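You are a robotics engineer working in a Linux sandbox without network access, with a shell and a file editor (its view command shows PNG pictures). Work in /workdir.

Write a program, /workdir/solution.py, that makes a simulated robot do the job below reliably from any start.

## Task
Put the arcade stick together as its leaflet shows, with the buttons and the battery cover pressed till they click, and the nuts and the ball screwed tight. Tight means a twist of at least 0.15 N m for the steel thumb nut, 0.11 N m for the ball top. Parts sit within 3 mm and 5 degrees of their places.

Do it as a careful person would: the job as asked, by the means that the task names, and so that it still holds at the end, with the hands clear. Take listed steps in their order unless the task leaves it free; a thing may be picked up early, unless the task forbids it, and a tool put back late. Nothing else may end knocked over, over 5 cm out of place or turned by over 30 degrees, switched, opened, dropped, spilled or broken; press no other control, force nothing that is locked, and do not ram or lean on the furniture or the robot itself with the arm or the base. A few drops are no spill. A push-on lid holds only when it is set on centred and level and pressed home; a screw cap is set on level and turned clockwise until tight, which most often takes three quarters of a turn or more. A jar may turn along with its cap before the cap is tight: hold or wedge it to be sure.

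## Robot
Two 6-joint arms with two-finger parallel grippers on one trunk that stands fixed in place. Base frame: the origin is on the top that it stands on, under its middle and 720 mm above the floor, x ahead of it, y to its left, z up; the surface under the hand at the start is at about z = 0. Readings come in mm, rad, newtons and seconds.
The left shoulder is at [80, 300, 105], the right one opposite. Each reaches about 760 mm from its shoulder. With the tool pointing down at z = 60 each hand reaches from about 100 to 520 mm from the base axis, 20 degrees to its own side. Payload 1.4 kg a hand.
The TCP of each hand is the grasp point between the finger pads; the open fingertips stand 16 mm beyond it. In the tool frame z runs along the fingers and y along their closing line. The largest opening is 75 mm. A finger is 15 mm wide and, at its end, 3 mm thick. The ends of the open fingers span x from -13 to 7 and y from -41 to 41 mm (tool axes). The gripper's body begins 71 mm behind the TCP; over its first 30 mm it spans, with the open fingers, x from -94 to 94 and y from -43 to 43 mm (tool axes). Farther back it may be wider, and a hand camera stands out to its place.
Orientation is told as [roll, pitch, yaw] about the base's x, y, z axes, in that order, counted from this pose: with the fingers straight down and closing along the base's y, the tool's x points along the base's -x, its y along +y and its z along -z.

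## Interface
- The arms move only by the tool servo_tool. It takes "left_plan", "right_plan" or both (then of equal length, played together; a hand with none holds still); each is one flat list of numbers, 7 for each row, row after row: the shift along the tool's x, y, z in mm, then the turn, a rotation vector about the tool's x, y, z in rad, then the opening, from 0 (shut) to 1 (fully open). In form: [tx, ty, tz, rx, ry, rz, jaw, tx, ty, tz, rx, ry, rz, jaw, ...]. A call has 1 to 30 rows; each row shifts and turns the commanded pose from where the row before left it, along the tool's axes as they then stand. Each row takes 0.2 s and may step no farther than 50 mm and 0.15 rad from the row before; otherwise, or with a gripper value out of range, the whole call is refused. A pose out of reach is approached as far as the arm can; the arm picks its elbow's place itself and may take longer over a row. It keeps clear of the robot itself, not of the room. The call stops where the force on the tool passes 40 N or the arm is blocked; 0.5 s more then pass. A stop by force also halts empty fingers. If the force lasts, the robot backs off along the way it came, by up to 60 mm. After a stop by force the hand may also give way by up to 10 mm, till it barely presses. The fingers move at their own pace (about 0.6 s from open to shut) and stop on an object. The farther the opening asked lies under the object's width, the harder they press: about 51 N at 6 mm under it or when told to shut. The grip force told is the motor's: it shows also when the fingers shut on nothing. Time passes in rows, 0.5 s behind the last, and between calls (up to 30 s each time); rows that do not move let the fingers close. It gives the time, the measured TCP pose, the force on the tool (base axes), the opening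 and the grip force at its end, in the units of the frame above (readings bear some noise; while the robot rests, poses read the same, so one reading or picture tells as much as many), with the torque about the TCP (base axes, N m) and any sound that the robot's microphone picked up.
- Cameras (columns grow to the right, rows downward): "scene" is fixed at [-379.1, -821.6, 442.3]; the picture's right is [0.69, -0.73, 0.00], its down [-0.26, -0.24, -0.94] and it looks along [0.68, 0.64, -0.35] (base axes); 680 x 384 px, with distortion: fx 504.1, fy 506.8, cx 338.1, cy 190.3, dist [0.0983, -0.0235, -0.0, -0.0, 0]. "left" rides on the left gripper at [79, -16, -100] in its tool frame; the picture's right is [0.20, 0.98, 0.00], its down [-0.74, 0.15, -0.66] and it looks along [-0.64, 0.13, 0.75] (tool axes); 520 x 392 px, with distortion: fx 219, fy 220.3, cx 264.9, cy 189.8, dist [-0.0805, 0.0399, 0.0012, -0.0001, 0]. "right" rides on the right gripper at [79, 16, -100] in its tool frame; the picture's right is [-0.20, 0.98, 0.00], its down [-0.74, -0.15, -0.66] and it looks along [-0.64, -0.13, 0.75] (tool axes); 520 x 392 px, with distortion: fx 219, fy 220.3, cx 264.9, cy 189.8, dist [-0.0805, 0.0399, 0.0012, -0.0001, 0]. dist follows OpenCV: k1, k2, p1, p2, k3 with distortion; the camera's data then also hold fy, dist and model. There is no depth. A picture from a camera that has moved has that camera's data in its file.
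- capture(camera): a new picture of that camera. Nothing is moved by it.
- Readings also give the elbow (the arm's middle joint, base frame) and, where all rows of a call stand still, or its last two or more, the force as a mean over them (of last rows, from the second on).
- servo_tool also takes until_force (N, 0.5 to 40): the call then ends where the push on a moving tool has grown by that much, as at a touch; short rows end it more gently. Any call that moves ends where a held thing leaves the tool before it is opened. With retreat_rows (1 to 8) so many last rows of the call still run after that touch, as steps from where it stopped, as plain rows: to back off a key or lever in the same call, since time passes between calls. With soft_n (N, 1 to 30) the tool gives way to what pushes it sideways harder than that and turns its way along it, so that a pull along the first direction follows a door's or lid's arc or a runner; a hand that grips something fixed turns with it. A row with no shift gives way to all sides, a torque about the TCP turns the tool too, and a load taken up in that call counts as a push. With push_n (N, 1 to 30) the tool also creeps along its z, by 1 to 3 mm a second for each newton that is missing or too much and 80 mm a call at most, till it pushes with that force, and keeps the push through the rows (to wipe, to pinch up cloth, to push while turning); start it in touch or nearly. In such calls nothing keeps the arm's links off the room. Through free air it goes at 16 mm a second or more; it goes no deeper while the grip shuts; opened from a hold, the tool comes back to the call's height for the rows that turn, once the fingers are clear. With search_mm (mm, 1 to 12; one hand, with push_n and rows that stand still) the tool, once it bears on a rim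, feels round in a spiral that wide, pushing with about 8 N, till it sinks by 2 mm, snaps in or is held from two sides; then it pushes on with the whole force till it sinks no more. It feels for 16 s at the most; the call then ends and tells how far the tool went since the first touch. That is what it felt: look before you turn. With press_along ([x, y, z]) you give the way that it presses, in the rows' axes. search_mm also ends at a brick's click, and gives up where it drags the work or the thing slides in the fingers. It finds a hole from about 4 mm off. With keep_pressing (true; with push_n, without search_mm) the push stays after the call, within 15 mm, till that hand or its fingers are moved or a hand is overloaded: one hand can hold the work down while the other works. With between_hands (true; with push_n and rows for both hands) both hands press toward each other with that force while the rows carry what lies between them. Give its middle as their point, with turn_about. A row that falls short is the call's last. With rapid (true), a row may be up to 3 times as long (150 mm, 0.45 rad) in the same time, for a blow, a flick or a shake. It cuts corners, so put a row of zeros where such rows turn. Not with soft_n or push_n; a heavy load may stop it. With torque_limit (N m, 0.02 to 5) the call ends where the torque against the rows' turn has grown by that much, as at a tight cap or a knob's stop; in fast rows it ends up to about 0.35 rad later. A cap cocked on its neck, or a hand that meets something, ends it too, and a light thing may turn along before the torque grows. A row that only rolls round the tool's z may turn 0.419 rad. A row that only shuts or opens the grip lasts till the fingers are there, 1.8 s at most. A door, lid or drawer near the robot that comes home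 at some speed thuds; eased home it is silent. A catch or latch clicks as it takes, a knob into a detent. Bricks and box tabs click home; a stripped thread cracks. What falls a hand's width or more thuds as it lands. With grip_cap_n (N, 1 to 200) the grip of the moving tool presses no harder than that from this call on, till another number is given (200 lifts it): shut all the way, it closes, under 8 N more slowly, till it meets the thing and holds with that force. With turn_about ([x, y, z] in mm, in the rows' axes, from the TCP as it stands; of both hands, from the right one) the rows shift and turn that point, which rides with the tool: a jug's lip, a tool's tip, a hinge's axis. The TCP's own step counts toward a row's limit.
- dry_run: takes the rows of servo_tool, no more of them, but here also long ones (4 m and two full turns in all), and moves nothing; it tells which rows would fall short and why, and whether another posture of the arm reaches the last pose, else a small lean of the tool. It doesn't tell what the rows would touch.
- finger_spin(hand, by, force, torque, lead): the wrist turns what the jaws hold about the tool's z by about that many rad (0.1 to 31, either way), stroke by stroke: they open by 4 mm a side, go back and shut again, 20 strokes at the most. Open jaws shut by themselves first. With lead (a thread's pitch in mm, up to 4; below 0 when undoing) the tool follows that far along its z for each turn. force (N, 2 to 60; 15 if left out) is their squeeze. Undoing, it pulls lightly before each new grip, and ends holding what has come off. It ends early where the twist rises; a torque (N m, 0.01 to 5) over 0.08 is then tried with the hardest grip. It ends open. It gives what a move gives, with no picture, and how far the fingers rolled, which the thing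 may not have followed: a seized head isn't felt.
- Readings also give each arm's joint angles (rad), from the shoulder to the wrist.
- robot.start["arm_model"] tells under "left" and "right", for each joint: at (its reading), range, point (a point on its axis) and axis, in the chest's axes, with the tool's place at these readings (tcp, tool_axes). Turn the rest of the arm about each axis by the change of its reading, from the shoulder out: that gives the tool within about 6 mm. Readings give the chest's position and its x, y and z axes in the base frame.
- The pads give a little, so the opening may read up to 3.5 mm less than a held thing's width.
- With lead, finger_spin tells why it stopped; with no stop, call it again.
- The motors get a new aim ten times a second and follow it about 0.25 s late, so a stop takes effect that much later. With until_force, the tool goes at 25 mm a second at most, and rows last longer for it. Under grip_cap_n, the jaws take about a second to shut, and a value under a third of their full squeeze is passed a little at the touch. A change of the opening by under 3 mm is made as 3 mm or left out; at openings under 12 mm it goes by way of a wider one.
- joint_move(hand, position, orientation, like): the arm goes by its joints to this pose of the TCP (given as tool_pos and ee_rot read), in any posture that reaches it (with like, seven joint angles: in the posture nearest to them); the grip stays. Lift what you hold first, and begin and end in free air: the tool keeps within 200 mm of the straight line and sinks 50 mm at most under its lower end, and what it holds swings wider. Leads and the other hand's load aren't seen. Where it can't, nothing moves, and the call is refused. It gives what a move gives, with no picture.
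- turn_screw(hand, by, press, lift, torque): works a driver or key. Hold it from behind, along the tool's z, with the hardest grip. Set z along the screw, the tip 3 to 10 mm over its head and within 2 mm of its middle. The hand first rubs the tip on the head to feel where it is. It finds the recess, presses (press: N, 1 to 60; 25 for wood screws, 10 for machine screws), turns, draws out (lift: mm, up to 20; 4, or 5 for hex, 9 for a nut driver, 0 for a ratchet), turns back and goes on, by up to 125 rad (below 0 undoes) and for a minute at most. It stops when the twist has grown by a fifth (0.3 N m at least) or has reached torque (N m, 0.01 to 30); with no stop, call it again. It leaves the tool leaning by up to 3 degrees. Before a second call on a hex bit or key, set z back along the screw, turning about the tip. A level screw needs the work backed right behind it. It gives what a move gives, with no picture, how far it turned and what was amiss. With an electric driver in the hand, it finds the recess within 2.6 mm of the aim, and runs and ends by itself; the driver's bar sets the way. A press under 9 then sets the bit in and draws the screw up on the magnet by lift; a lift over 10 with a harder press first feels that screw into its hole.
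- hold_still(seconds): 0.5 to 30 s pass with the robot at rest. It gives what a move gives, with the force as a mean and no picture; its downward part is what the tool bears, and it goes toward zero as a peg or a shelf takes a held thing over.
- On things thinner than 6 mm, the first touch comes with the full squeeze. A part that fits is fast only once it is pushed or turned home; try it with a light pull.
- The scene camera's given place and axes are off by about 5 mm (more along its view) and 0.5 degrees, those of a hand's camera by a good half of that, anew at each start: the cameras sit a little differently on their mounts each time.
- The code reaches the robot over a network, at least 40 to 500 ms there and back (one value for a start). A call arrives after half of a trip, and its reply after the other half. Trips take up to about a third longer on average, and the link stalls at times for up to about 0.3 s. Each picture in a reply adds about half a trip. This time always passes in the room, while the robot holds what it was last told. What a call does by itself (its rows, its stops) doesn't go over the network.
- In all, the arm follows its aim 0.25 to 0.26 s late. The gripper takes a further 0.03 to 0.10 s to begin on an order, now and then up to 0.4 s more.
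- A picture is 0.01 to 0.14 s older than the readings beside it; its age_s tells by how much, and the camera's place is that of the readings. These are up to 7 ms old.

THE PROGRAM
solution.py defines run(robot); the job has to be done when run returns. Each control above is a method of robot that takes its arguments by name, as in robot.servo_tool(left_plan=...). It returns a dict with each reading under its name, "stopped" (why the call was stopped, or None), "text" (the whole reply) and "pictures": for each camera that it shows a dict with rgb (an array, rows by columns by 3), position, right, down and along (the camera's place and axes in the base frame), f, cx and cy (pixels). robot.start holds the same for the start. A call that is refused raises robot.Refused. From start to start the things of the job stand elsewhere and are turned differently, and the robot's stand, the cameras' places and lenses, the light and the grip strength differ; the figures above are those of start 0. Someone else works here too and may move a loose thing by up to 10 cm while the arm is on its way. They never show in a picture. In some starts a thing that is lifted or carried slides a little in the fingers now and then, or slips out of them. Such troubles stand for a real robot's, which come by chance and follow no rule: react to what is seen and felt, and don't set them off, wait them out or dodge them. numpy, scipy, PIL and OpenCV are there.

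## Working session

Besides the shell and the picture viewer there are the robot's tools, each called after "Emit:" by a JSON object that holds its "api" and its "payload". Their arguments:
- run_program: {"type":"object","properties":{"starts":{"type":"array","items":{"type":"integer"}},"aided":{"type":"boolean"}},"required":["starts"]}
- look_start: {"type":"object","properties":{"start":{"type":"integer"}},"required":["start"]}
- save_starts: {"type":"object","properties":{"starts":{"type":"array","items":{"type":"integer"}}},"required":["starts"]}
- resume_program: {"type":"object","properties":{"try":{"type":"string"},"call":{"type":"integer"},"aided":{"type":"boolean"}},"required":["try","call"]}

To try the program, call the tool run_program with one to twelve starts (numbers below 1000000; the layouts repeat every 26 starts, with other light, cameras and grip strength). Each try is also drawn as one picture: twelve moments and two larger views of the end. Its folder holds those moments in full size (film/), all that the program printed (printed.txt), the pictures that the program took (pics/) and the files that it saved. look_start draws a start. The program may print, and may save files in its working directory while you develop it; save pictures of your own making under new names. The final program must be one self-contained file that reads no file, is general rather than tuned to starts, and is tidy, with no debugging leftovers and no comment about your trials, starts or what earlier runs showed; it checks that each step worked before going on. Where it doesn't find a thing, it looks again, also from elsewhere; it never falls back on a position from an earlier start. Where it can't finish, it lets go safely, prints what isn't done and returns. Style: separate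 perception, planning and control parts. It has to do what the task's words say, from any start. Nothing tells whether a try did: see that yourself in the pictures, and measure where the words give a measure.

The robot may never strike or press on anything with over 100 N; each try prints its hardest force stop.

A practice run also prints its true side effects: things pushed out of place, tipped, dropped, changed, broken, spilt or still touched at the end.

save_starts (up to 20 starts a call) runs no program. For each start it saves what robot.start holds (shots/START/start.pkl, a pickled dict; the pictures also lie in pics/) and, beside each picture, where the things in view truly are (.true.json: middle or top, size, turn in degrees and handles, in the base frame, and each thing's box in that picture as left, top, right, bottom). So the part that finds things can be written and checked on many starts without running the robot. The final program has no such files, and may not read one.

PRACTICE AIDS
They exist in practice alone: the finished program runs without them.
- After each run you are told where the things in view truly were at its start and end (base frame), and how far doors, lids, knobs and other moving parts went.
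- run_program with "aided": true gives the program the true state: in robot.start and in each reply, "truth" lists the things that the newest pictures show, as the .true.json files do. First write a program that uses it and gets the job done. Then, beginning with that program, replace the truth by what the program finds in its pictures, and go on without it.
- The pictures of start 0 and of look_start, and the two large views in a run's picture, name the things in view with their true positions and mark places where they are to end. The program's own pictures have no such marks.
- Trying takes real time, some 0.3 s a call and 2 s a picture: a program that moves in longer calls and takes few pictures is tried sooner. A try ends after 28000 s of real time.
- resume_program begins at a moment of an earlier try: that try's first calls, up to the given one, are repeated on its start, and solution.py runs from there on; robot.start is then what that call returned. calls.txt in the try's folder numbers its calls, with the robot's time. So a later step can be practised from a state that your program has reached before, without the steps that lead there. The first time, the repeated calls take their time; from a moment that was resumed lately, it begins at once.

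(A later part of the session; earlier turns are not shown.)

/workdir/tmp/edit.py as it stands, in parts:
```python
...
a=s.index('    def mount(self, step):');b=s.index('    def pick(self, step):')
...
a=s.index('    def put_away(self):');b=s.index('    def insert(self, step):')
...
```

Emit:
{"api": "run_program", "payload": {"starts": [400,403,405,408,411,414,417,420,423,428,432,438]}}

```text
start 400: the program ran to its end; ended at 1639 s after 1135 calls; force stops 0; side effects: none; picture: runs/057_start400/film.png
truly, at the start (base frame, mm): arcade stick case middle [336.0, -203.0, 32.0], turned -91.0 degrees; joystick unit middle [472.0, -136.0, 38.0], turned 3.0 degrees; shaft sleeve middle [333.0, -11.0, 17.0], turned -64.0 degrees; dust washer middle [196.0, -34.0, 6.0], turned -60.0 degrees; battery pack middle [243.0, -500.0, 17.0], turned -100.0 degrees; battery cover middle [179.0, -365.0, 7.0], turned -74.0 degrees; white arcade button middle [331.0, -518.0, 14.0], turned -94.0 degrees; white arcade button middle [535.0, -456.0, 14.0], turned -72.0 degrees; red arcade button middle [342.0, -378.0, 14.0], turned -80.0 degrees; yellow arcade button middle [394.0, -464.0, 14.0], turned -88.0 degrees; green arcade button middle [409.0, -391.0, 14.0], turned -97.0 degrees; blue arcade button middle [309.0, -452.0, 14.0], turned -85.0 degrees; orange arcade button middle [499.0, -297.0, 14.0], turned -87.0 degrees; purple arcade button middle [495.0, -388.0, 14.0], turned -97.0 degrees; steel thumb nut middle [408.0, -11.0, 5.0], turned -101.0 degrees; steel thumb nut middle [362.0, 31.0, 5.0], turned -78.0 degrees
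truly, at the end (base frame, mm): arcade stick case middle [335.0, -203.0, 32.0], turned -91.0 degrees; joystick unit middle [329.0, -115.0, 62.0], turned 88.0 degrees; shaft sleeve middle [329.0, -115.0, 71.0], turned -83.0 degrees; dust washer middle [328.0, -115.0, 60.0], turned -76.0 degrees; battery cover middle [395.0, -189.0, 53.0], turned 89.0 degrees; white arcade button middle [397.0, -309.0, 45.0], turned -94.0 degrees; white arcade button middle [398.0, -265.0, 45.0], turned -13.0 degrees; red arcade button middle [337.0, -207.0, 45.0], turned -66.0 degrees; yellow arcade button middle [345.0, -255.0, 45.0], turned -59.0 degrees; green arcade button middle [342.0, -303.0, 45.0], turned -83.0 degrees; blue arcade button middle [283.0, -202.0, 45.0], turned -41.0 degrees; orange arcade button middle [291.0, -250.0, 45.0], turned 2.0 degrees; purple arcade button middle [288.0, -298.0, 45.0], turned 172.0 degrees; steel thumb nut middle [284.0, -114.0, 58.0], turned -144.0 degrees; steel thumb nut middle [372.0, -115.0, 58.0], turned -92.0 degrees; ball top middle [329.0, -115.0, 106.0], turned 49.0 degrees
The arcade stick is put together.

start 403: the program ran to its end; ended at 1883 s after 1163 calls; force stops 0; side effects: none; picture: runs/057_start403/film.png
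truly, at the start (base frame, mm): arcade stick case middle [335.0, -155.0, 32.0], turned -90.0 degrees; joystick unit middle [486.0, -133.0, 38.0], turned 3.0 degrees; shaft sleeve middle [496.0, -13.0, 17.0], turned -75.0 degrees; dust washer middle [195.0, 40.0, 6.0], turned -115.0 degrees; battery pack middle [248.0, -454.0, 17.0], turned -109.0 degrees; battery cover middle [182.0, -280.0, 7.0], turned -116.0 degrees; white arcade button middle [274.0, -352.0, 14.0], turned -103.0 degrees; white arcade button middle [303.0, -429.0, 14.0], turned -80.0 degrees; red arcade button middle [332.0, -341.0, 14.0], turned -68.0 degrees; yellow arcade button middle [410.0, -405.0, 14.0], turned -95.0 degrees; green arcade button middle [490.0, -231.0, 14.0], turned -70.0 degrees; blue arcade button middle [399.0, -345.0, 14.0], turned -71.0 degrees; orange arcade button middle [475.0, -327.0, 14.0], turned -88.0 degrees; purple arcade button middle [485.0, -404.0, 14.0], turned -99.0 degrees; steel thumb nut middle [402.0, 20.0, 5.0], turned -89.0 degrees; steel thumb nut middle [390.0, 101.0, 5.0], turned -109.0 degrees
truly, at the end (base frame, mm): arcade stick case middle [335.0, -155.0, 32.0], turned -90.0 degrees; joystick unit middle [327.0, -67.0, 62.0], turned 89.0 degrees; shaft sleeve middle [327.0, -67.0, 71.0], turned 165.0 degrees; dust washer middle [327.0, -66.0, 60.0], turned -145.0 degrees; battery cover middle [394.0, -142.0, 53.0], turned -91.0 degrees; white arcade button middle [397.0, -262.0, 45.0], turned -88.0 degrees; white arcade button middle [397.0, -218.0, 45.0], turned -35.0 degrees; red arcade button middle [337.0, -159.0, 45.0], turned -39.0 degrees; yellow arcade button middle [345.0, -207.0, 45.0], turned -82.0 degrees; green arcade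 button middle [342.0, -255.0, 45.0], turned -117.0 degrees; blue arcade button middle [283.0, -155.0, 45.0], turned 11.0 degrees; orange arcade button middle [291.0, -203.0, 45.0], turned -29.0 degrees; purple arcade button middle [288.0, -251.0, 45.0], turned -69.0 degrees; steel thumb nut middle [372.0, -67.0, 58.0], turned 179.0 degrees; steel thumb nut middle [284.0, -67.0, 58.0], turned 174.0 degrees; ball top middle [327.0, -67.0, 106.0], turned -106.0 degrees
The arcade stick is put together.

start 405: the program ran to its end; ended at 1476 s after 1039 calls; force stops 0; side effects: none; picture: runs/057_start405/film.png
truly, at the start (base frame, mm): arcade stick case middle [252.0, -203.0, 32.0], turned -98.0 degrees; joystick unit middle [417.0, -277.0, 38.0], turned 6.0 degrees; shaft sleeve middle [202.0, -15.0, 17.0], turned -100.0 degrees; battery pack middle [138.0, -481.0, 17.0], turned -115.0 degrees; battery cover middle [226.0, -399.0, 7.0], turned -101.0 degrees; white arcade button middle [320.0, -528.0, 14.0], turned -91.0 degrees; white arcade button middle [389.0, -535.0, 14.0], turned -84.0 degrees; red arcade button middle [292.0, -394.0, 14.0], turned -113.0 degrees; yellow arcade button middle [361.0, -465.0, 14.0], turned -94.0 degrees; green arcade button middle [355.0, -390.0, 14.0], turned -101.0 degrees; blue arcade button middle [244.0, -477.0, 14.0], turned -67.0 degrees; orange arcade button middle [429.0, -382.0, 14.0], turned -88.0 degrees; steel thumb nut middle [276.0, 71.0, 5.0], turned -93.0 degrees; steel thumb nut middle [225.0, 71.0, 5.0], turned -79.0 degrees; ball top middle [430.0, -56.0, 16.0], turned -77.0 degrees; yellow mister bottle middle [142.0, -642.0, 46.0], turned -99.0 degrees
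truly, at the end (base frame, mm): arcade stick case middle [252.0, -203.0, 32.0], turned -97.0 degrees; joystick unit middle [256.0, -115.0, 62.0], turned 82.0 degrees; battery cover middle [312.0, -196.0, 53.0], turned 82.0 degrees; white arcade button middle [300.0, -316.0, 45.0], turned -84.0 degrees; white arcade button middle [306.0, -272.0, 45.0], turned -61.0 degrees; red arcade button middle [253.0, -207.0, 45.0], turned -91.0 degrees; yellow arcade button middle [255.0, -255.0, 45.0], turned -71.0 degrees; green arcade button middle [247.0, -303.0, 45.0], turned -93.0 degrees; orange arcade button middle [202.0, -244.0, 45.0], turned -35.0 degrees; purple arcade button middle [194.0, -292.0, 45.0], turned -84.0 degrees; steel thumb nut middle [299.0, -120.0, 58.0], turned -163.0 degrees; cover plate middle [408.0, 350.0, 7.0], turned -90.0 degrees; switchboard base middle [303.0, 350.0, 37.0], turned -90.0 degrees; red indicator module middle [398.0, 145.0, 19.0], turned -90.0 degrees; rocker module middle [318.0, 145.0, 19.0], turned -90.0 degrees; switchboard leaflet middle [569.0, 420.0, 133.0], turned -90.0 degrees
The arcade stick is put together.

start 408: the program ran to its end; ended at 2027 s after 1153 calls; force stops 0; side effects: none; picture: runs/057_start408/film.png
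truly, at the start (base frame, mm): arcade stick case middle [269.0, -215.0, 32.0], turned -93.0 degrees; joystick unit middle [423.0, -147.0, 38.0], turned 0.0 degrees; shaft sleeve middle [223.0, -39.0, 17.0], turned -111.0 degrees; dust washer middle [111.0, -31.0, 6.0], turned -53.0 degrees; battery pack middle [126.0, -398.0, 17.0], turned -58.0 degrees; battery cover middle [216.0, -426.0, 7.0], turned -109.0 degrees; white arcade button middle [301.0, -515.0, 14.0], turned -83.0 degrees; white arcade button middle [400.0, -489.0, 14.0], turned -118.0 degrees; red arcade button middle [281.0, -395.0, 14.0], turned -74.0 degrees; yellow arcade button middle [344.0, -458.0, 14.0], turned -83.0 degrees; green arcade button middle [439.0, -273.0, 14.0], turned -120.0 degrees; blue arcade button middle [279.0, -465.0, 14.0], turned -86.0 degrees; orange arcade button middle [391.0, -394.0, 14.0], turned -113.0 degrees; purple arcade button middle [483.0, -467.0, 14.0], turned -111.0 degrees; steel thumb nut middle [271.0, -10.0, 5.0], turned -84.0 degrees; steel thumb nut middle [334.0, 45.0, 5.0], turned -93.0 degrees
truly, at the end (base frame, mm): arcade stick case middle [269.0, -215.0, 32.0], turned -93.0 degrees; joystick unit middle [266.0, -127.0, 62.0], turned 85.0 degrees; dust washer middle [265.0, -128.0, 60.0], turned -87.0 degrees; battery cover middle [329.0, -205.0, 53.0], turned 87.0 degrees; white arcade button middle [326.0, -325.0, 45.0], turned -56.0 degrees; white arcade button middle [329.0, -281.0, 45.0], turned -91.0 degrees; red arcade button middle [271.0, -219.0, 45.0], turned -32.0 degrees; yellow arcade button middle [276.0, -268.0, 45.0], turned -56.0 degrees; green arcade button middle [272.0, -316.0, 45.0], turned 162.0 degrees; blue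 arcade button middle [217.0, -213.0, 45.0], turned -30.0 degrees; orange arcade button middle [223.0, -261.0, 45.0], turned -117.0 degrees; purple arcade button middle [218.0, -309.0, 45.0], turned -145.0 degrees; steel thumb nut middle [310.0, -129.0, 58.0], turned -131.0 degrees; steel thumb nut middle [222.0, -125.0, 58.0], turned 174.0 degrees; ball top middle [266.0, -127.0, 106.0], turned -34.0 degrees; cover plate middle [408.0, 350.0, 7.0], turned -90.0 degrees
Trying again: the thumb nut slipped out of the fingers.
The arcade stick is put together.

start 411: the program ran to its end; ended at 1740 s after 1055 calls; force stops 0; side effects: none; picture: runs/057_start411/film.png
truly, at the start (base frame, mm): arcade stick case middle [252.0, -199.0, 32.0], turned -86.0 degrees; joystick unit middle [430.0, -118.0, 38.0], turned 2.0 degrees; shaft sleeve middle [255.0, -27.0, 17.0], turned -111.0 degrees; dust washer middle [175.0, -11.0, 6.0], turned -74.0 degrees; battery cover middle [224.0, -397.0, 7.0], turned -99.0 degrees; white arcade button middle [281.0, -472.0, 14.0], turned -89.0 degrees; white arcade button middle [344.0, -535.0, 14.0], turned -92.0 degrees; red arcade button middle [283.0, -391.0, 14.0], turned -90.0 degrees; yellow arcade button middle [344.0, -461.0, 14.0], turned -98.0 degrees; green arcade button middle [415.0, -323.0, 14.0], turned -58.0 degrees; blue arcade button middle [352.0, -389.0, 14.0], turned -91.0 degrees; orange arcade button middle [408.0, -392.0, 14.0], turned -94.0 degrees; purple arcade button middle [452.0, -490.0, 14.0], turned -77.0 degrees; steel thumb nut middle [240.0, 63.0, 5.0], turned -85.0 degrees; steel thumb nut middle [319.0, 86.0, 5.0], turned -64.0 degrees; ball top middle [428.0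, -6.0, 16.0], turned -58.0 degrees
truly, at the end (base frame, mm): arcade stick case middle [252.0, -199.0, 32.0], turned -86.0 degrees; joystick unit middle [238.0, -112.0, 62.0], turned 93.0 degrees; shaft sleeve middle [238.0, -112.0, 71.0], turned -137.0 degrees; dust washer middle [238.0, -112.0, 60.0], turned -100.0 degrees; battery cover middle [310.0, -181.0, 53.0], turned -86.0 degrees; white arcade button middle [320.0, -257.0, 45.0], turned -40.0 degrees; white arcade button middle [323.0, -301.0, 45.0], turned -73.0 degrees; red arcade button middle [255.0, -203.0, 45.0], turned -41.0 degrees; yellow arcade button middle [266.0, -251.0, 45.0], turned -64.0 degrees; green arcade button middle [267.0, -299.0, 45.0], turned -55.0 degrees; blue arcade button middle [200.0, -203.0, 45.0], turned -58.0 degrees; orange arcade button middle [212.0, -250.0, 45.0], turned -106.0 degrees; purple arcade button middle [213.0, -298.0, 45.0], turned -89.0 degrees; steel thumb nut middle [282.0, -109.0, 58.0], turned -131.0 degrees; steel thumb nut middle [194.0, -115.0, 58.0], turned -70.0 degrees; ball top middle [238.0, -112.0, 106.0], turned -55.0 degrees
The arcade stick is put together.

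start 414: the program ran to its end; ended at 1680 s after 1174 calls; force stops 0; side effects: none; picture: runs/057_start414/film.png
truly, at the start (base frame, mm): arcade stick case middle [336.0, -145.0, 32.0], turned -93.0 degrees; joystick unit middle [481.0, -113.0, 38.0], turned 0.0 degrees; shaft sleeve middle [494.0, 6.0, 17.0], turned -106.0 degrees; dust washer middle [198.0, 10.0, 6.0], turned -64.0 degrees; battery pack middle [191.0, -464.0, 17.0], turned -101.0 degrees; battery cover middle [274.0, -386.0, 7.0], turned -86.0 degrees; white arcade button middle [278.0, -479.0, 14.0], turned -79.0 degrees; white arcade button middle [330.0, -490.0, 14.0], turned -91.0 degrees; red arcade button middle [343.0, -335.0, 14.0], turned -95.0 degrees; yellow arcade button middle [402.0, -397.0, 14.0], turned -82.0 degrees; green arcade button middle [473.0, -232.0, 14.0], turned -120.0 degrees; blue arcade button middle [329.0, -406.0, 14.0], turned -91.0 degrees; orange arcade button middle [482.0, -323.0, 14.0], turned -64.0 degrees; purple arcade button middle [500.0, -407.0, 14.0], turned -94.0 degrees; steel thumb nut middle [221.0, 107.0, 5.0], turned -68.0 degrees; steel thumb nut middle [328.0, 94.0, 5.0], turned -63.0 degrees
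truly, at the end (base frame, mm): arcade stick case middle [336.0, -145.0, 32.0], turned -93.0 degrees; joystick unit middle [332.0, -56.0, 62.0], turned 87.0 degrees; shaft sleeve middle [332.0, -57.0, 71.0], turned -108.0 degrees; dust washer middle [332.0, -58.0, 60.0], turned -82.0 degrees; battery cover middle [396.0, -134.0, 53.0], turned 87.0 degrees; white arcade button middle [396.0, -210.0, 45.0], turned -52.0 degrees; white arcade button middle [393.0, -254.0, 45.0], turned -78.0 degrees; red arcade button middle [338.0, -149.0, 45.0], turned -83.0 degrees; yellow arcade button middle [343.0, -197.0, 45.0], turned -25.0 degrees; green arcade button middle [339.0, -245.0, 45.0], turned -108.0 degrees; blue arcade button middle [284.0, -142.0, 45.0], turned -65.0 degrees; orange arcade button middle [290.0, -190.0, 45.0], turned -22.0 degrees; purple arcade button middle [285.0, -238.0, 45.0], turned 38.0 degrees; steel thumb nut middle [377.0, -59.0, 58.0], turned -117.0 degrees; ball top middle [332.0, -56.0, 106.0], turned 72.0 degrees; rocker module middle [368.0, 195.0, 19.0], turned -90.0 degrees
The arcade stick is put together.

start 417: the program ran to its end; ended at 1839 s after 1185 calls; force stops 0; side effects: none; picture: runs/057_start417/film.png
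truly, at the start (base frame, mm): arcade stick case middle [298.0, -205.0, 32.0], turned -92.0 degrees; joystick unit middle [438.0, -155.0, 38.0], turned 0.0 degrees; dust washer middle [144.0, -14.0, 6.0], turned -67.0 degrees; battery pack middle [116.0, -416.0, 17.0], turned -75.0 degrees; battery cover middle [164.0, -283.0, 7.0], turned -82.0 degrees; white arcade button middle [197.0, -517.0, 14.0], turned -61.0 degrees; white arcade button middle [337.0, -528.0, 14.0], turned -105.0 degrees; red arcade button middle [285.0, -394.0, 14.0], turned -76.0 degrees; yellow arcade button middle [337.0, -447.0, 14.0], turned -88.0 degrees; green arcade button middle [352.0, -382.0, 14.0], turned -90.0 degrees; blue arcade button middle [222.0, -437.0, 14.0], turned -116.0 degrees; orange arcade button middle [430.0, -356.0, 14.0], turned -60.0 degrees; purple arcade button middle [389.0, -436.0, 14.0], turned -93.0 degrees; steel thumb nut middle [425.0, 43.0, 5.0], turned -82.0 degrees; yellow mister bottle middle [142.0, -642.0, 46.0], turned -99.0 degrees; orange mister bottle middle [214.0, -692.0, 46.0], turned -81.0 degrees
truly, at the end (base frame, mm): arcade stick case middle [298.0, -205.0, 32.0], turned -92.0 degrees; joystick unit middle [293.0, -117.0, 62.0], turned -93.0 degrees; shaft sleeve middle [294.0, -117.0, 71.0], turned -75.0 degrees; dust washer middle [294.0, -118.0, 60.0], turned -144.0 degrees; battery cover middle [357.0, -193.0, 53.0], turned -92.0 degrees; white arcade button middle [357.0, -313.0, 45.0], turned 27.0 degrees; white arcade button middle [359.0, -269.0, 45.0], turned -92.0 degrees; red arcade button middle [300.0, -209.0, 45.0], turned -33.0 degrees; yellow arcade button middle [306.0, -257.0, 45.0], turned -60.0 degrees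; green arcade button middle [302.0, -305.0, 45.0], turned -92.0 degrees; blue arcade button middle [246.0, -203.0, 45.0], turned -59.0 degrees; orange arcade button middle [252.0, -251.0, 45.0], turned -2.0 degrees; purple arcade button middle [249.0, -299.0, 45.0], turned -65.0 degrees; steel thumb nut middle [249.0, -115.0, 58.0], turned -168.0 degrees; steel thumb nut middle [337.0, -118.0, 58.0], turned -126.0 degrees; ball top middle [293.0, -117.0, 106.0], turned -98.0 degrees
The arcade stick is put together.

start 420: the program ran to its end; ended at 1664 s after 993 calls; force stops 0; side effects: none; picture: runs/057_start420/film.png
truly, at the start (base frame, mm): arcade stick case middle [251.0, -213.0, 32.0], turned -94.0 degrees; joystick unit middle [415.0, -250.0, 38.0], turned 26.0 degrees; dust washer middle [117.0, -25.0, 6.0], turned -73.0 degrees; battery pack middle [115.0, -424.0, 17.0], turned -125.0 degrees; battery cover middle [187.0, -420.0, 7.0], turned -101.0 degrees; white arcade button middle [261.0, -518.0, 14.0], turned -78.0 degrees; white arcade button middle [341.0, -531.0, 14.0], turned -78.0 degrees; red arcade button middle [287.0, -393.0, 14.0], turned -89.0 degrees; yellow arcade button middle [357.0, -461.0, 14.0], turned -105.0 degrees; green arcade button middle [359.0, -398.0, 14.0], turned -96.0 degrees; blue arcade button middle [290.0, -465.0, 14.0], turned -72.0 degrees; orange arcade button middle [432.0, -378.0, 14.0], turned -99.0 degrees; purple arcade button middle [432.0, -482.0, 14.0], turned -71.0 degrees; steel thumb nut middle [428.0, -83.0, 5.0], turned -66.0 degrees; ball top middle [415.0, -10.0, 16.0], turned -127.0 degrees; yellow mister bottle middle [142.0, -642.0, 46.0], turned -99.0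 degrees
truly, at the end (base frame, mm): arcade stick case middle [250.0, -213.0, 32.0], turned -94.0 degrees; joystick unit middle [249.0, -125.0, 62.0], turned 86.0 degrees; shaft sleeve middle [249.0, -125.0, 71.0], turned -61.0 degrees; dust washer middle [249.0, -126.0, 60.0], turned -106.0 degrees; battery cover middle [310.0, -204.0, 53.0], turned 86.0 degrees; white arcade button middle [309.0, -280.0, 45.0], turned -37.0 degrees; white arcade button middle [305.0, -324.0, 45.0], turned -68.0 degrees; red arcade button middle [252.0, -217.0, 45.0], turned -63.0 degrees; yellow arcade button middle [257.0, -266.0, 45.0], turned -80.0 degrees; green arcade button middle [251.0, -314.0, 45.0], turned -86.0 degrees; blue arcade button middle [198.0, -209.0, 45.0], turned -32.0 degrees; orange arcade button middle [203.0, -258.0, 45.0], turned -59.0 degrees; purple arcade button middle [197.0, -306.0, 45.0], turned -136.0 degrees; steel thumb nut middle [293.0, -128.0, 58.0], turned -133.0 degrees; ball top middle [249.0, -125.0, 106.0], turned -130.0 degrees; cover plate middle [408.0, 350.0, 7.0], turned -90.0 degrees
The arcade stick is put together.

start 423: the program ran to its end; ended at 2078 s after 1311 calls; force stops 0; side effects: none; picture: runs/057_start423/film.png
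truly, at the start (base frame, mm): arcade stick case middle [296.0, -213.0, 32.0], turned -95.0 degrees; joystick unit middle [467.0, -208.0, 38.0], turned 20.0 degrees; shaft sleeve middle [421.0, 0.0, 17.0], turned -91.0 degrees; dust washer middle [217.0, -23.0, 6.0], turned -94.0 degrees; battery pack middle [197.0, -503.0, 17.0], turned -63.0 degrees; battery cover middle [264.0, -426.0, 7.0], turned -91.0 degrees; white arcade button middle [499.0, -491.0, 14.0], turned -79.0 degrees; white arcade button middle [360.0, -533.0, 14.0], turned -99.0 degrees; red arcade button middle [317.0, -388.0, 14.0], turned -90.0 degrees; yellow arcade button middle [400.0, -463.0, 14.0], turned -87.0 degrees; green arcade button middle [449.0, -329.0, 14.0], turned -68.0 degrees; blue arcade button middle [322.0, -443.0, 14.0], turned -73.0 degrees; orange arcade button middle [437.0, -395.0, 14.0], turned -81.0 degrees; purple arcade button middle [379.0, -411.0, 14.0], turned -81.0 degrees; steel thumb nut middle [288.0, 60.0, 5.0], turned -89.0 degrees; steel thumb nut middle [478.0, 6.0, 5.0], turned -65.0 degrees
truly, at the end (base frame, mm): arcade stick case middle [295.0, -213.0, 32.0], turned -95.0 degrees; joystick unit middle [294.0, -124.0, 62.0], turned 84.0 degrees; shaft sleeve middle [294.0, -125.0, 71.0], turned 171.0 degrees; dust washer middle [294.0, -126.0, 60.0], turned -160.0 degrees; battery cover middle [355.0, -204.0, 53.0], turned 85.0 degrees; white arcade button middle [353.0, -280.0, 45.0], turned -40.0 degrees; white arcade button middle [349.0, -324.0, 45.0], turned -88.0 degrees; red arcade button middle [297.0, -217.0, 45.0], turned -81.0 degrees; yellow arcade button middle [301.0, -266.0, 45.0], turned -19.0 degrees; green arcade button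 middle [295.0, -313.0, 45.0], turned -74.0 degrees; blue arcade button middle [243.0, -209.0, 45.0], turned -33.0 degrees; orange arcade button middle [247.0, -257.0, 45.0], turned -72.0 degrees; purple arcade button middle [241.0, -305.0, 45.0], turned -72.0 degrees; steel thumb nut middle [338.0, -128.0, 58.0], turned -147.0 degrees; steel thumb nut middle [251.0, -121.0, 58.0], turned -91.0 degrees; ball top middle [294.0, -124.0, 106.0], turned -43.0 degrees
Trying again: the yellow button slipped out of the fingers.
The arcade stick is put together.

start 428: the program ran to its end; ended at 1703 s after 1108 calls; force stops 0; side effects: none; picture: runs/057_start428/film.png
truly, at the start (base frame, mm): arcade stick case middle [275.0, -202.0, 32.0], turned -95.0 degrees; joystick unit middle [418.0, -188.0, 38.0], turned -2.0 degrees; shaft sleeve middle [421.0, -104.0, 17.0], turned -81.0 degrees; dust washer middle [234.0, -14.0, 6.0], turned -105.0 degrees; battery pack middle [125.0, -371.0, 17.0], turned -103.0 degrees; battery cover middle [207.0, -424.0, 7.0], turned -82.0 degrees; white arcade button middle [367.0, -405.0, 14.0], turned -100.0 degrees; white arcade button middle [358.0, -536.0, 14.0], turned -95.0 degrees; red arcade button middle [269.0, -392.0, 14.0], turned -70.0 degrees; yellow arcade button middle [350.0, -463.0, 14.0], turned -87.0 degrees; green arcade button middle [438.0, -306.0, 14.0], turned -102.0 degrees; blue arcade button middle [264.0, -492.0, 14.0], turned -99.0 degrees; orange arcade button middle [449.0, -387.0, 14.0], turned -85.0 degrees; purple arcade button middle [496.0, -460.0, 14.0], turned -70.0 degrees; steel thumb nut middle [289.0, 31.0, 5.0], turned -100.0 degrees; steel thumb nut middle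 [354.0, 6.0, 5.0], turned -119.0 degrees
truly, at the end (base frame, mm): arcade stick case middle [275.0, -202.0, 32.0], turned -95.0 degrees; joystick unit middle [274.0, -113.0, 62.0], turned 85.0 degrees; dust washer middle [275.0, -112.0, 60.0], turned -125.0 degrees; battery cover middle [335.0, -193.0, 53.0], turned 85.0 degrees; white arcade button middle [329.0, -313.0, 45.0], turned -89.0 degrees; white arcade button middle [333.0, -269.0, 45.0], turned -70.0 degrees; red arcade button middle [276.0, -206.0, 45.0], turned -44.0 degrees; yellow arcade button middle [281.0, -255.0, 45.0], turned -2.0 degrees; green arcade button middle [275.0, -302.0, 45.0], turned -105.0 degrees; blue arcade button middle [223.0, -198.0, 45.0], turned -43.0 degrees; orange arcade button middle [227.0, -246.0, 45.0], turned -29.0 degrees; purple arcade button middle [221.0, -294.0, 45.0], turned -73.0 degrees; steel thumb nut middle [230.0, -110.0, 58.0], turned 163.0 degrees; steel thumb nut middle [318.0, -117.0, 58.0], turned -171.0 degrees; ball top middle [274.0, -113.0, 106.0], turned -56.0 degrees; cover plate middle [408.0, 350.0, 7.0], turned -90.0 degrees
The arcade stick is put together.

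start 432: the program ran to its end; ended at 1880 s after 1013 calls; force stops 0; side effects: none; picture: runs/057_start432/film.png
truly, at the start (base frame, mm): arcade stick case middle [305.0, -206.0, 32.0], turned -85.0 degrees; joystick unit middle [492.0, -185.0, 38.0], turned -1.0 degrees; shaft sleeve middle [319.0, -4.0, 17.0], turned -101.0 degrees; dust washer middle [212.0, -14.0, 6.0], turned -102.0 degrees; battery cover middle [263.0, -411.0, 7.0], turned -69.0 degrees; white arcade button middle [474.0, -509.0, 14.0], turned -94.0 degrees; white arcade button middle [367.0, -526.0, 14.0], turned -72.0 degrees; red arcade button middle [331.0, -393.0, 14.0], turned -82.0 degrees; yellow arcade button middle [389.0, -457.0, 14.0], turned -86.0 degrees; green arcade button middle [401.0, -390.0, 14.0], turned -108.0 degrees; blue arcade button middle [308.0, -485.0, 14.0], turned -85.0 degrees; orange arcade button middle [456.0, -282.0, 14.0], turned -81.0 degrees; purple arcade button middle [477.0, -427.0, 14.0], turned -54.0 degrees; steel thumb nut middle [282.0, 42.0, 5.0], turned -67.0 degrees; steel thumb nut middle [468.0, -91.0, 5.0], turned -113.0 degrees; ball top middle [461.0, 16.0, 16.0], turned -98.0 degrees
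truly, at the end (base frame, mm): arcade stick case middle [305.0, -206.0, 32.0], turned -85.0 degrees; joystick unit middle [284.0, -171.0, 75.0], turned 53.0 degrees; shaft sleeve middle [319.0, -4.0, 17.0], turned -101.0 degrees; dust washer middle [212.0, -14.0, 6.0], turned -102.0 degrees; battery cover middle [363.0, -187.0, 53.0], turned 95.0 degrees; white arcade button middle [373.0, -263.0, 45.0], turned -59.0 degrees; white arcade button middle [376.0, -306.0, 45.0], turned -53.0 degrees; red arcade button middle [307.0, -210.0, 45.0], turned -47.0 degrees; yellow arcade button middle [319.0, -257.0, 45.0], turned -52.0 degrees; green arcade button middle [321.0, -305.0, 45.0], turned -88.0 degrees; blue arcade button middle [253.0, -210.0, 45.0], turned -36.0 degrees; orange arcade button middle [265.0, -257.0, 45.0], turned -77.0 degrees; purple arcade button middle [267.0, -305.0, 45.0], turned -34.0 degrees; steel thumb nut middle [282.0, 42.0, 5.0], turned -67.0 degrees; steel thumb nut middle [468.0, -91.0, 5.0], turned -113.0 degrees; ball top middle [461.0, 16.0, 16.0], turned -98.0 degrees
Trying again: the joystick unit slipped out of the fingers.
Trying again: the joystick unit is not in sight.
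Trying again: no joystick unit stands on the table.
Trying again: the joystick unit is not in sight.
Trying again: no joystick unit stands on the table.
Trying again: the joystick unit is not in sight.
Stopped: the joystick unit could not be set in. Not done: joystick unit, thumb nut, thumb nut, shaft sleeve, dust washer, ball top.

start 438: the program ran to its end; ended at 2091 s after 1103 calls; force stops 0; side effects: none; picture: runs/057_start438/film.png
truly, at the start (base frame, mm): arcade stick case middle [248.0, -209.0, 32.0], turned -90.0 degrees; joystick unit middle [424.0, -159.0, 38.0], turned -15.0 degrees; shaft sleeve middle [225.0, -11.0, 17.0], turned -83.0 degrees; dust washer middle [271.0, 31.0, 6.0], turned -91.0 degrees; battery pack middle [197.0, -502.0, 17.0], turned -106.0 degrees; battery cover middle [189.0, -409.0, 7.0], turned -105.0 degrees; white arcade button middle [398.0, -469.0, 14.0], turned -99.0 degrees; white arcade button middle [375.0, -517.0, 14.0], turned -80.0 degrees; red arcade button middle [275.0, -386.0, 14.0], turned -86.0 degrees; yellow arcade button middle [339.0, -441.0, 14.0], turned -92.0 degrees; green arcade button middle [418.0, -322.0, 14.0], turned -111.0 degrees; blue arcade button middle [261.0, -488.0, 14.0], turned -83.0 degrees; orange arcade button middle [425.0, -397.0, 14.0], turned -101.0 degrees; purple arcade button middle [338.0, -387.0, 14.0], turned -78.0 degrees; steel thumb nut middle [186.0, 41.0, 5.0], turned -62.0 degrees; steel thumb nut middle [333.0, 21.0, 5.0], turned -55.0 degrees
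truly, at the end (base frame, mm): arcade stick case middle [247.0, -209.0, 32.0], turned -90.0 degrees; joystick unit middle [239.0, -120.0, 62.0], turned 90.0 degrees; dust washer middle [240.0, -119.0, 60.0], turned -104.0 degrees; battery cover middle [306.0, -195.0, 53.0], turned 90.0 degrees; white arcade button middle [310.0, -315.0, 45.0], turned -68.0 degrees; white arcade button middle [310.0, -271.0, 45.0], turned -49.0 degrees; red arcade button middle [249.0, -213.0, 45.0], turned -56.0 degrees; yellow arcade button middle [257.0, -261.0, 45.0], turned -62.0 degrees; green arcade button middle [255.0, -309.0, 45.0], turned -156.0 degrees; blue arcade button middle [195.0, -209.0, 45.0], turned -38.0 degrees; orange arcade button middle [203.0, -257.0, 45.0], turned -71.0 degrees; purple arcade button middle [201.0, -305.0, 45.0], turned -107.0 degrees; steel thumb nut middle [196.0, -121.0, 58.0], turned 177.0 degrees; steel thumb nut middle [284.0, -121.0, 58.0], turned -65.0 degrees; ball top middle [239.0, -120.0, 106.0], turned -52.0 degrees; cover plate middle [408.0, 350.0, 7.0], turned -90.0 degrees
The arcade stick is put together.
```

View /workdir/runs/057_start432/film.png

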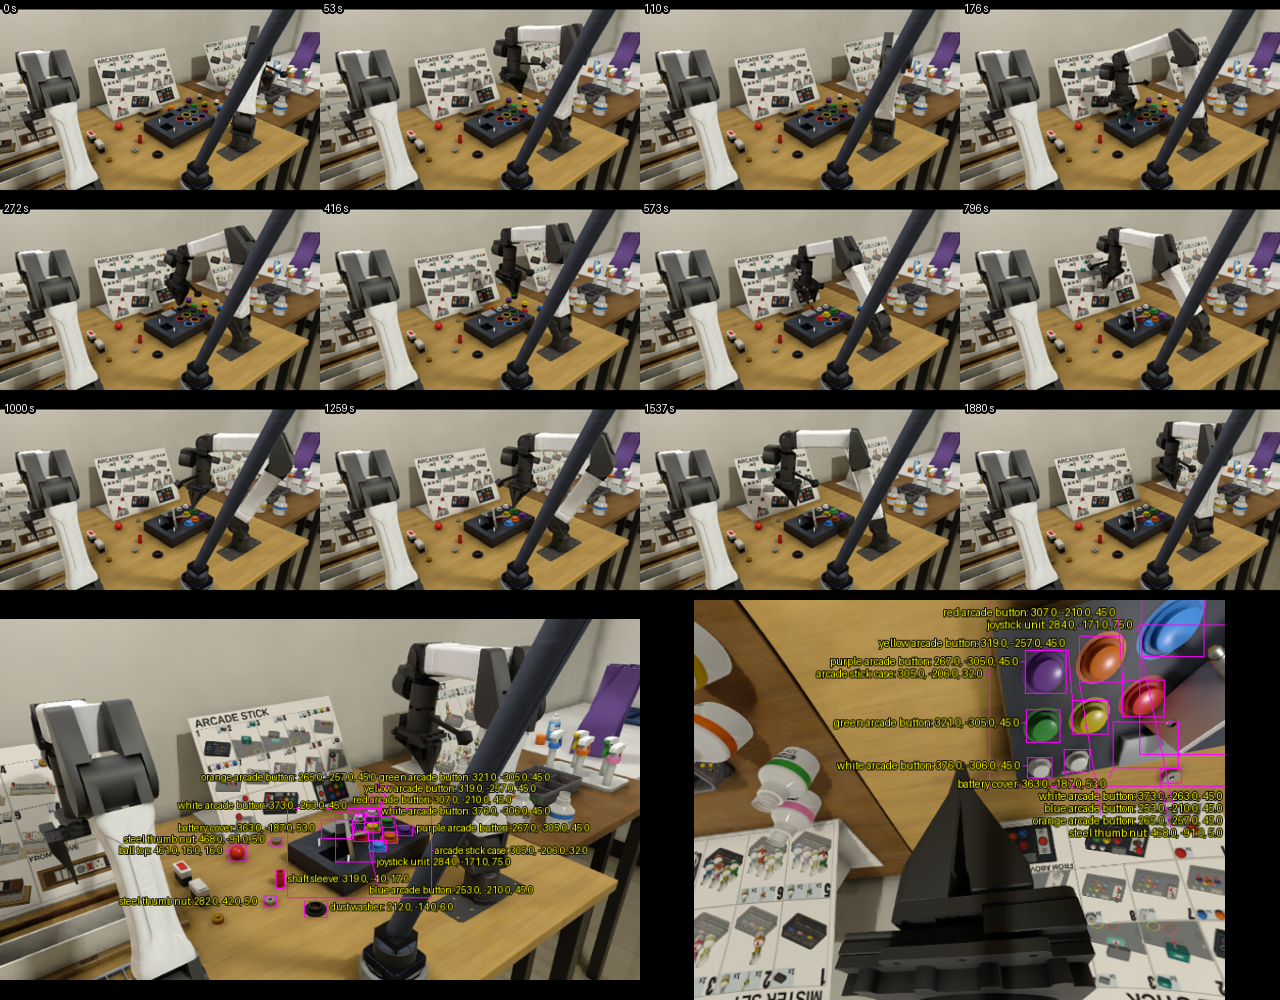

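View /workdir/runs/057_start405/film.png

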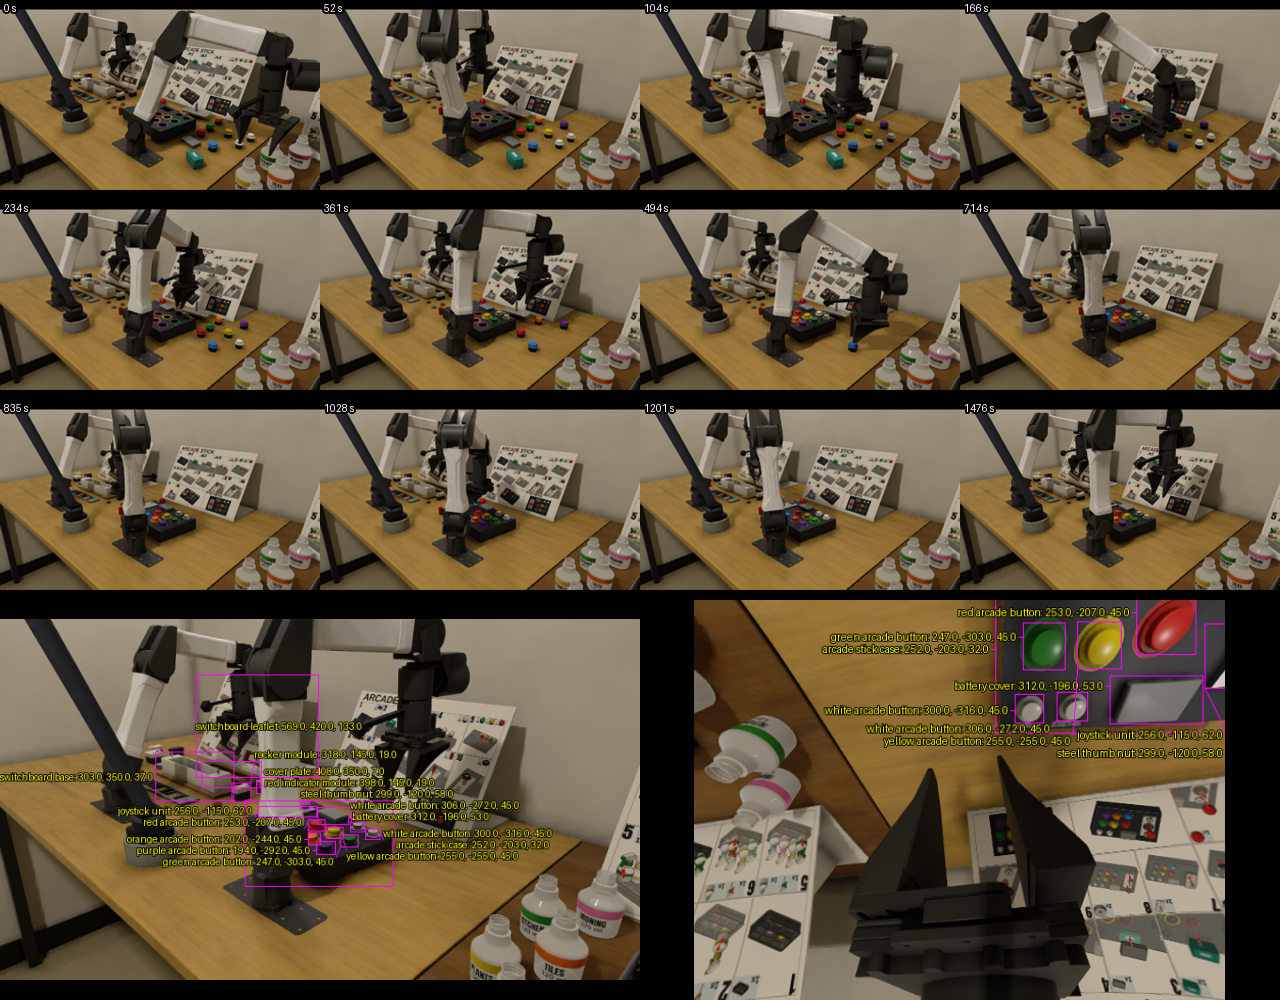

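```bash
cd /workdir
ls runs/057_start432/pics | grep png | wc -l; grep -n capture runs/057_start432/calls.txt | sed -n '60,140p' | tr '\n' ' '
```

```text
205
436:436 498.2 s capture 441:441 504.5 s capture 444:444 507.3 s capture 460:460 526.4 s capture 463:463 530.1 s capture 479:479 544.9 s capture 485:485 551.4 s capture 488:488 554.3 s capture 501:501 569.7 s capture 504:504 573.7 s capture 517:517 585.9 s capture 523:523 592.2 s capture 526:526 595.0 s capture 546:546 616.9 s capture 549:549 620.5 s capture 563:563 633.6 s capture 569:569 640.5 s capture 573:573 644.4 s capture 594:594 667.0 s capture 598:598 671.1 s capture 616:616 689.4 s capture 624:624 701.8 s capture 627:627 705.7 s capture 630:630 709.4 s capture 633:633 713.5 s capture 636:636 718.1 s capture 639:639 721.0 s capture 642:642 725.5 s capture 645:645 729.2 s capture 648:648 732.0 s capture 651:651 736.9 s capture 654:654 747.1 s capture 657:657 751.2 s capture 660:660 755.3 s capture 663:663 759.4 s capture 667:667 798.3 s capture 670:670 802.4 s capture 673:673 806.6 s capture 676:676 810.7 s capture 679:679 847.5 s capture 682:682 851.6 s capture 685:685 855.7 s capture 688:688 859.8 s capture 692:692 898.9 s capture 695:695 903.0 s capture 698:698 907.2 s capture 701:701 911.3 s capture 705:705 949.8 s capture 708:708 954.5 s capture 711:711 959.4 s capture 714:714 964.1 s capture 717:717 1001.4 s capture 720:720 1006.1 s capture 723:723 1011.1 s capture 726:726 1015.8 s capture 731:731 1053.4 s capture 734:734 1059.4 s capture 737:737 1065.1 s capture 740:740 1070.3 s capture 744:744 1076.5 s capture 748:748 1081.9 s capture 751:751 1086.6 s capture 754:754 1092.9 s capture 757:757 1098.7 s capture 760:760 1105.4 s capture 765:765 1112.1 s capture 768:768 1116.3 s capture 771:771 1120.0 s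 capture 774:774 1123.9 s capture 777:777 1127.0 s capture 780:780 1130.0 s capture 783:783 1135.3 s capture 786:786 1140.0 s capture 789:789 1143.7 s capture 792:792 1147.4 s capture 795:795 1157.9 s capture 798:798 1162.0 s capture 801:801 1166.2 s capture 804:804 1170.3 s capture 808:808 1209.0 s capture 812:812 1214.2 s capture 
```

```bash
cd /workdir && ls -d runs/04[3-9]* runs/05[01]* | tr '\n' ' '; echo; cat dev/fl.py
```

```text
runs/043_start0 runs/044_start7 runs/045_start108 runs/045_start112 runs/045_start115 runs/045_start118 runs/045_start119 runs/045_start120 runs/045_start122 runs/045_start123 runs/045_start125 runs/045_start128 
import sys,glob,re
for f in sorted(glob.glob(f'/workdir/runs/{sys.argv[1]}*/debug.txt')):
    print('#####',f.split('/')[-2]);skip=False;kind=''
    for l in open(f):
        l=l.rstrip()
        if l.startswith('==='): head=l;kind=l
        if 'TRUTH' in l:
            T=[t for t in eval(l[l.index('['):]) if 'case' not in t[0] and (t[0].split()[0] in kind or 'nut' in t[0]) and ('cover' in t[0])==('cover' in kind)]
            if T and not skip: print('    truth',*[(t[1],t[4]) for t in T])
            skip=bool(T) and 'scene' in l
        elif re.search('FALL|TROUBLE|GAVEUP|Error|Traceback|ck_r',l): print(l[:170])ls: cannot access 'runs/05[01]*': No such file or directory
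```

```bash
cd /workdir && python - <<'E'
import cv2,glob,numpy as np
ims=[]
f=sorted(glob.glob('runs/057_start405/pics/*_right.png'),key=lambda p:int(p.split('/')[-1].split('_')[0]))
for p in f[-2:]: ims.append(cv2.imread(p))
f=sorted(glob.glob('runs/057_start432/pics/*_right.png'),key=lambda p:int(p.split('/')[-1].split('_')[0]))
for p in f[80:90]: ims.append(cv2.imread(p))
cv2.imwrite('tmp/a.png',np.vstack([np.hstack(ims[i:i+4]) for i in (0,4,8)]))
E
```

```text
(no output)
```

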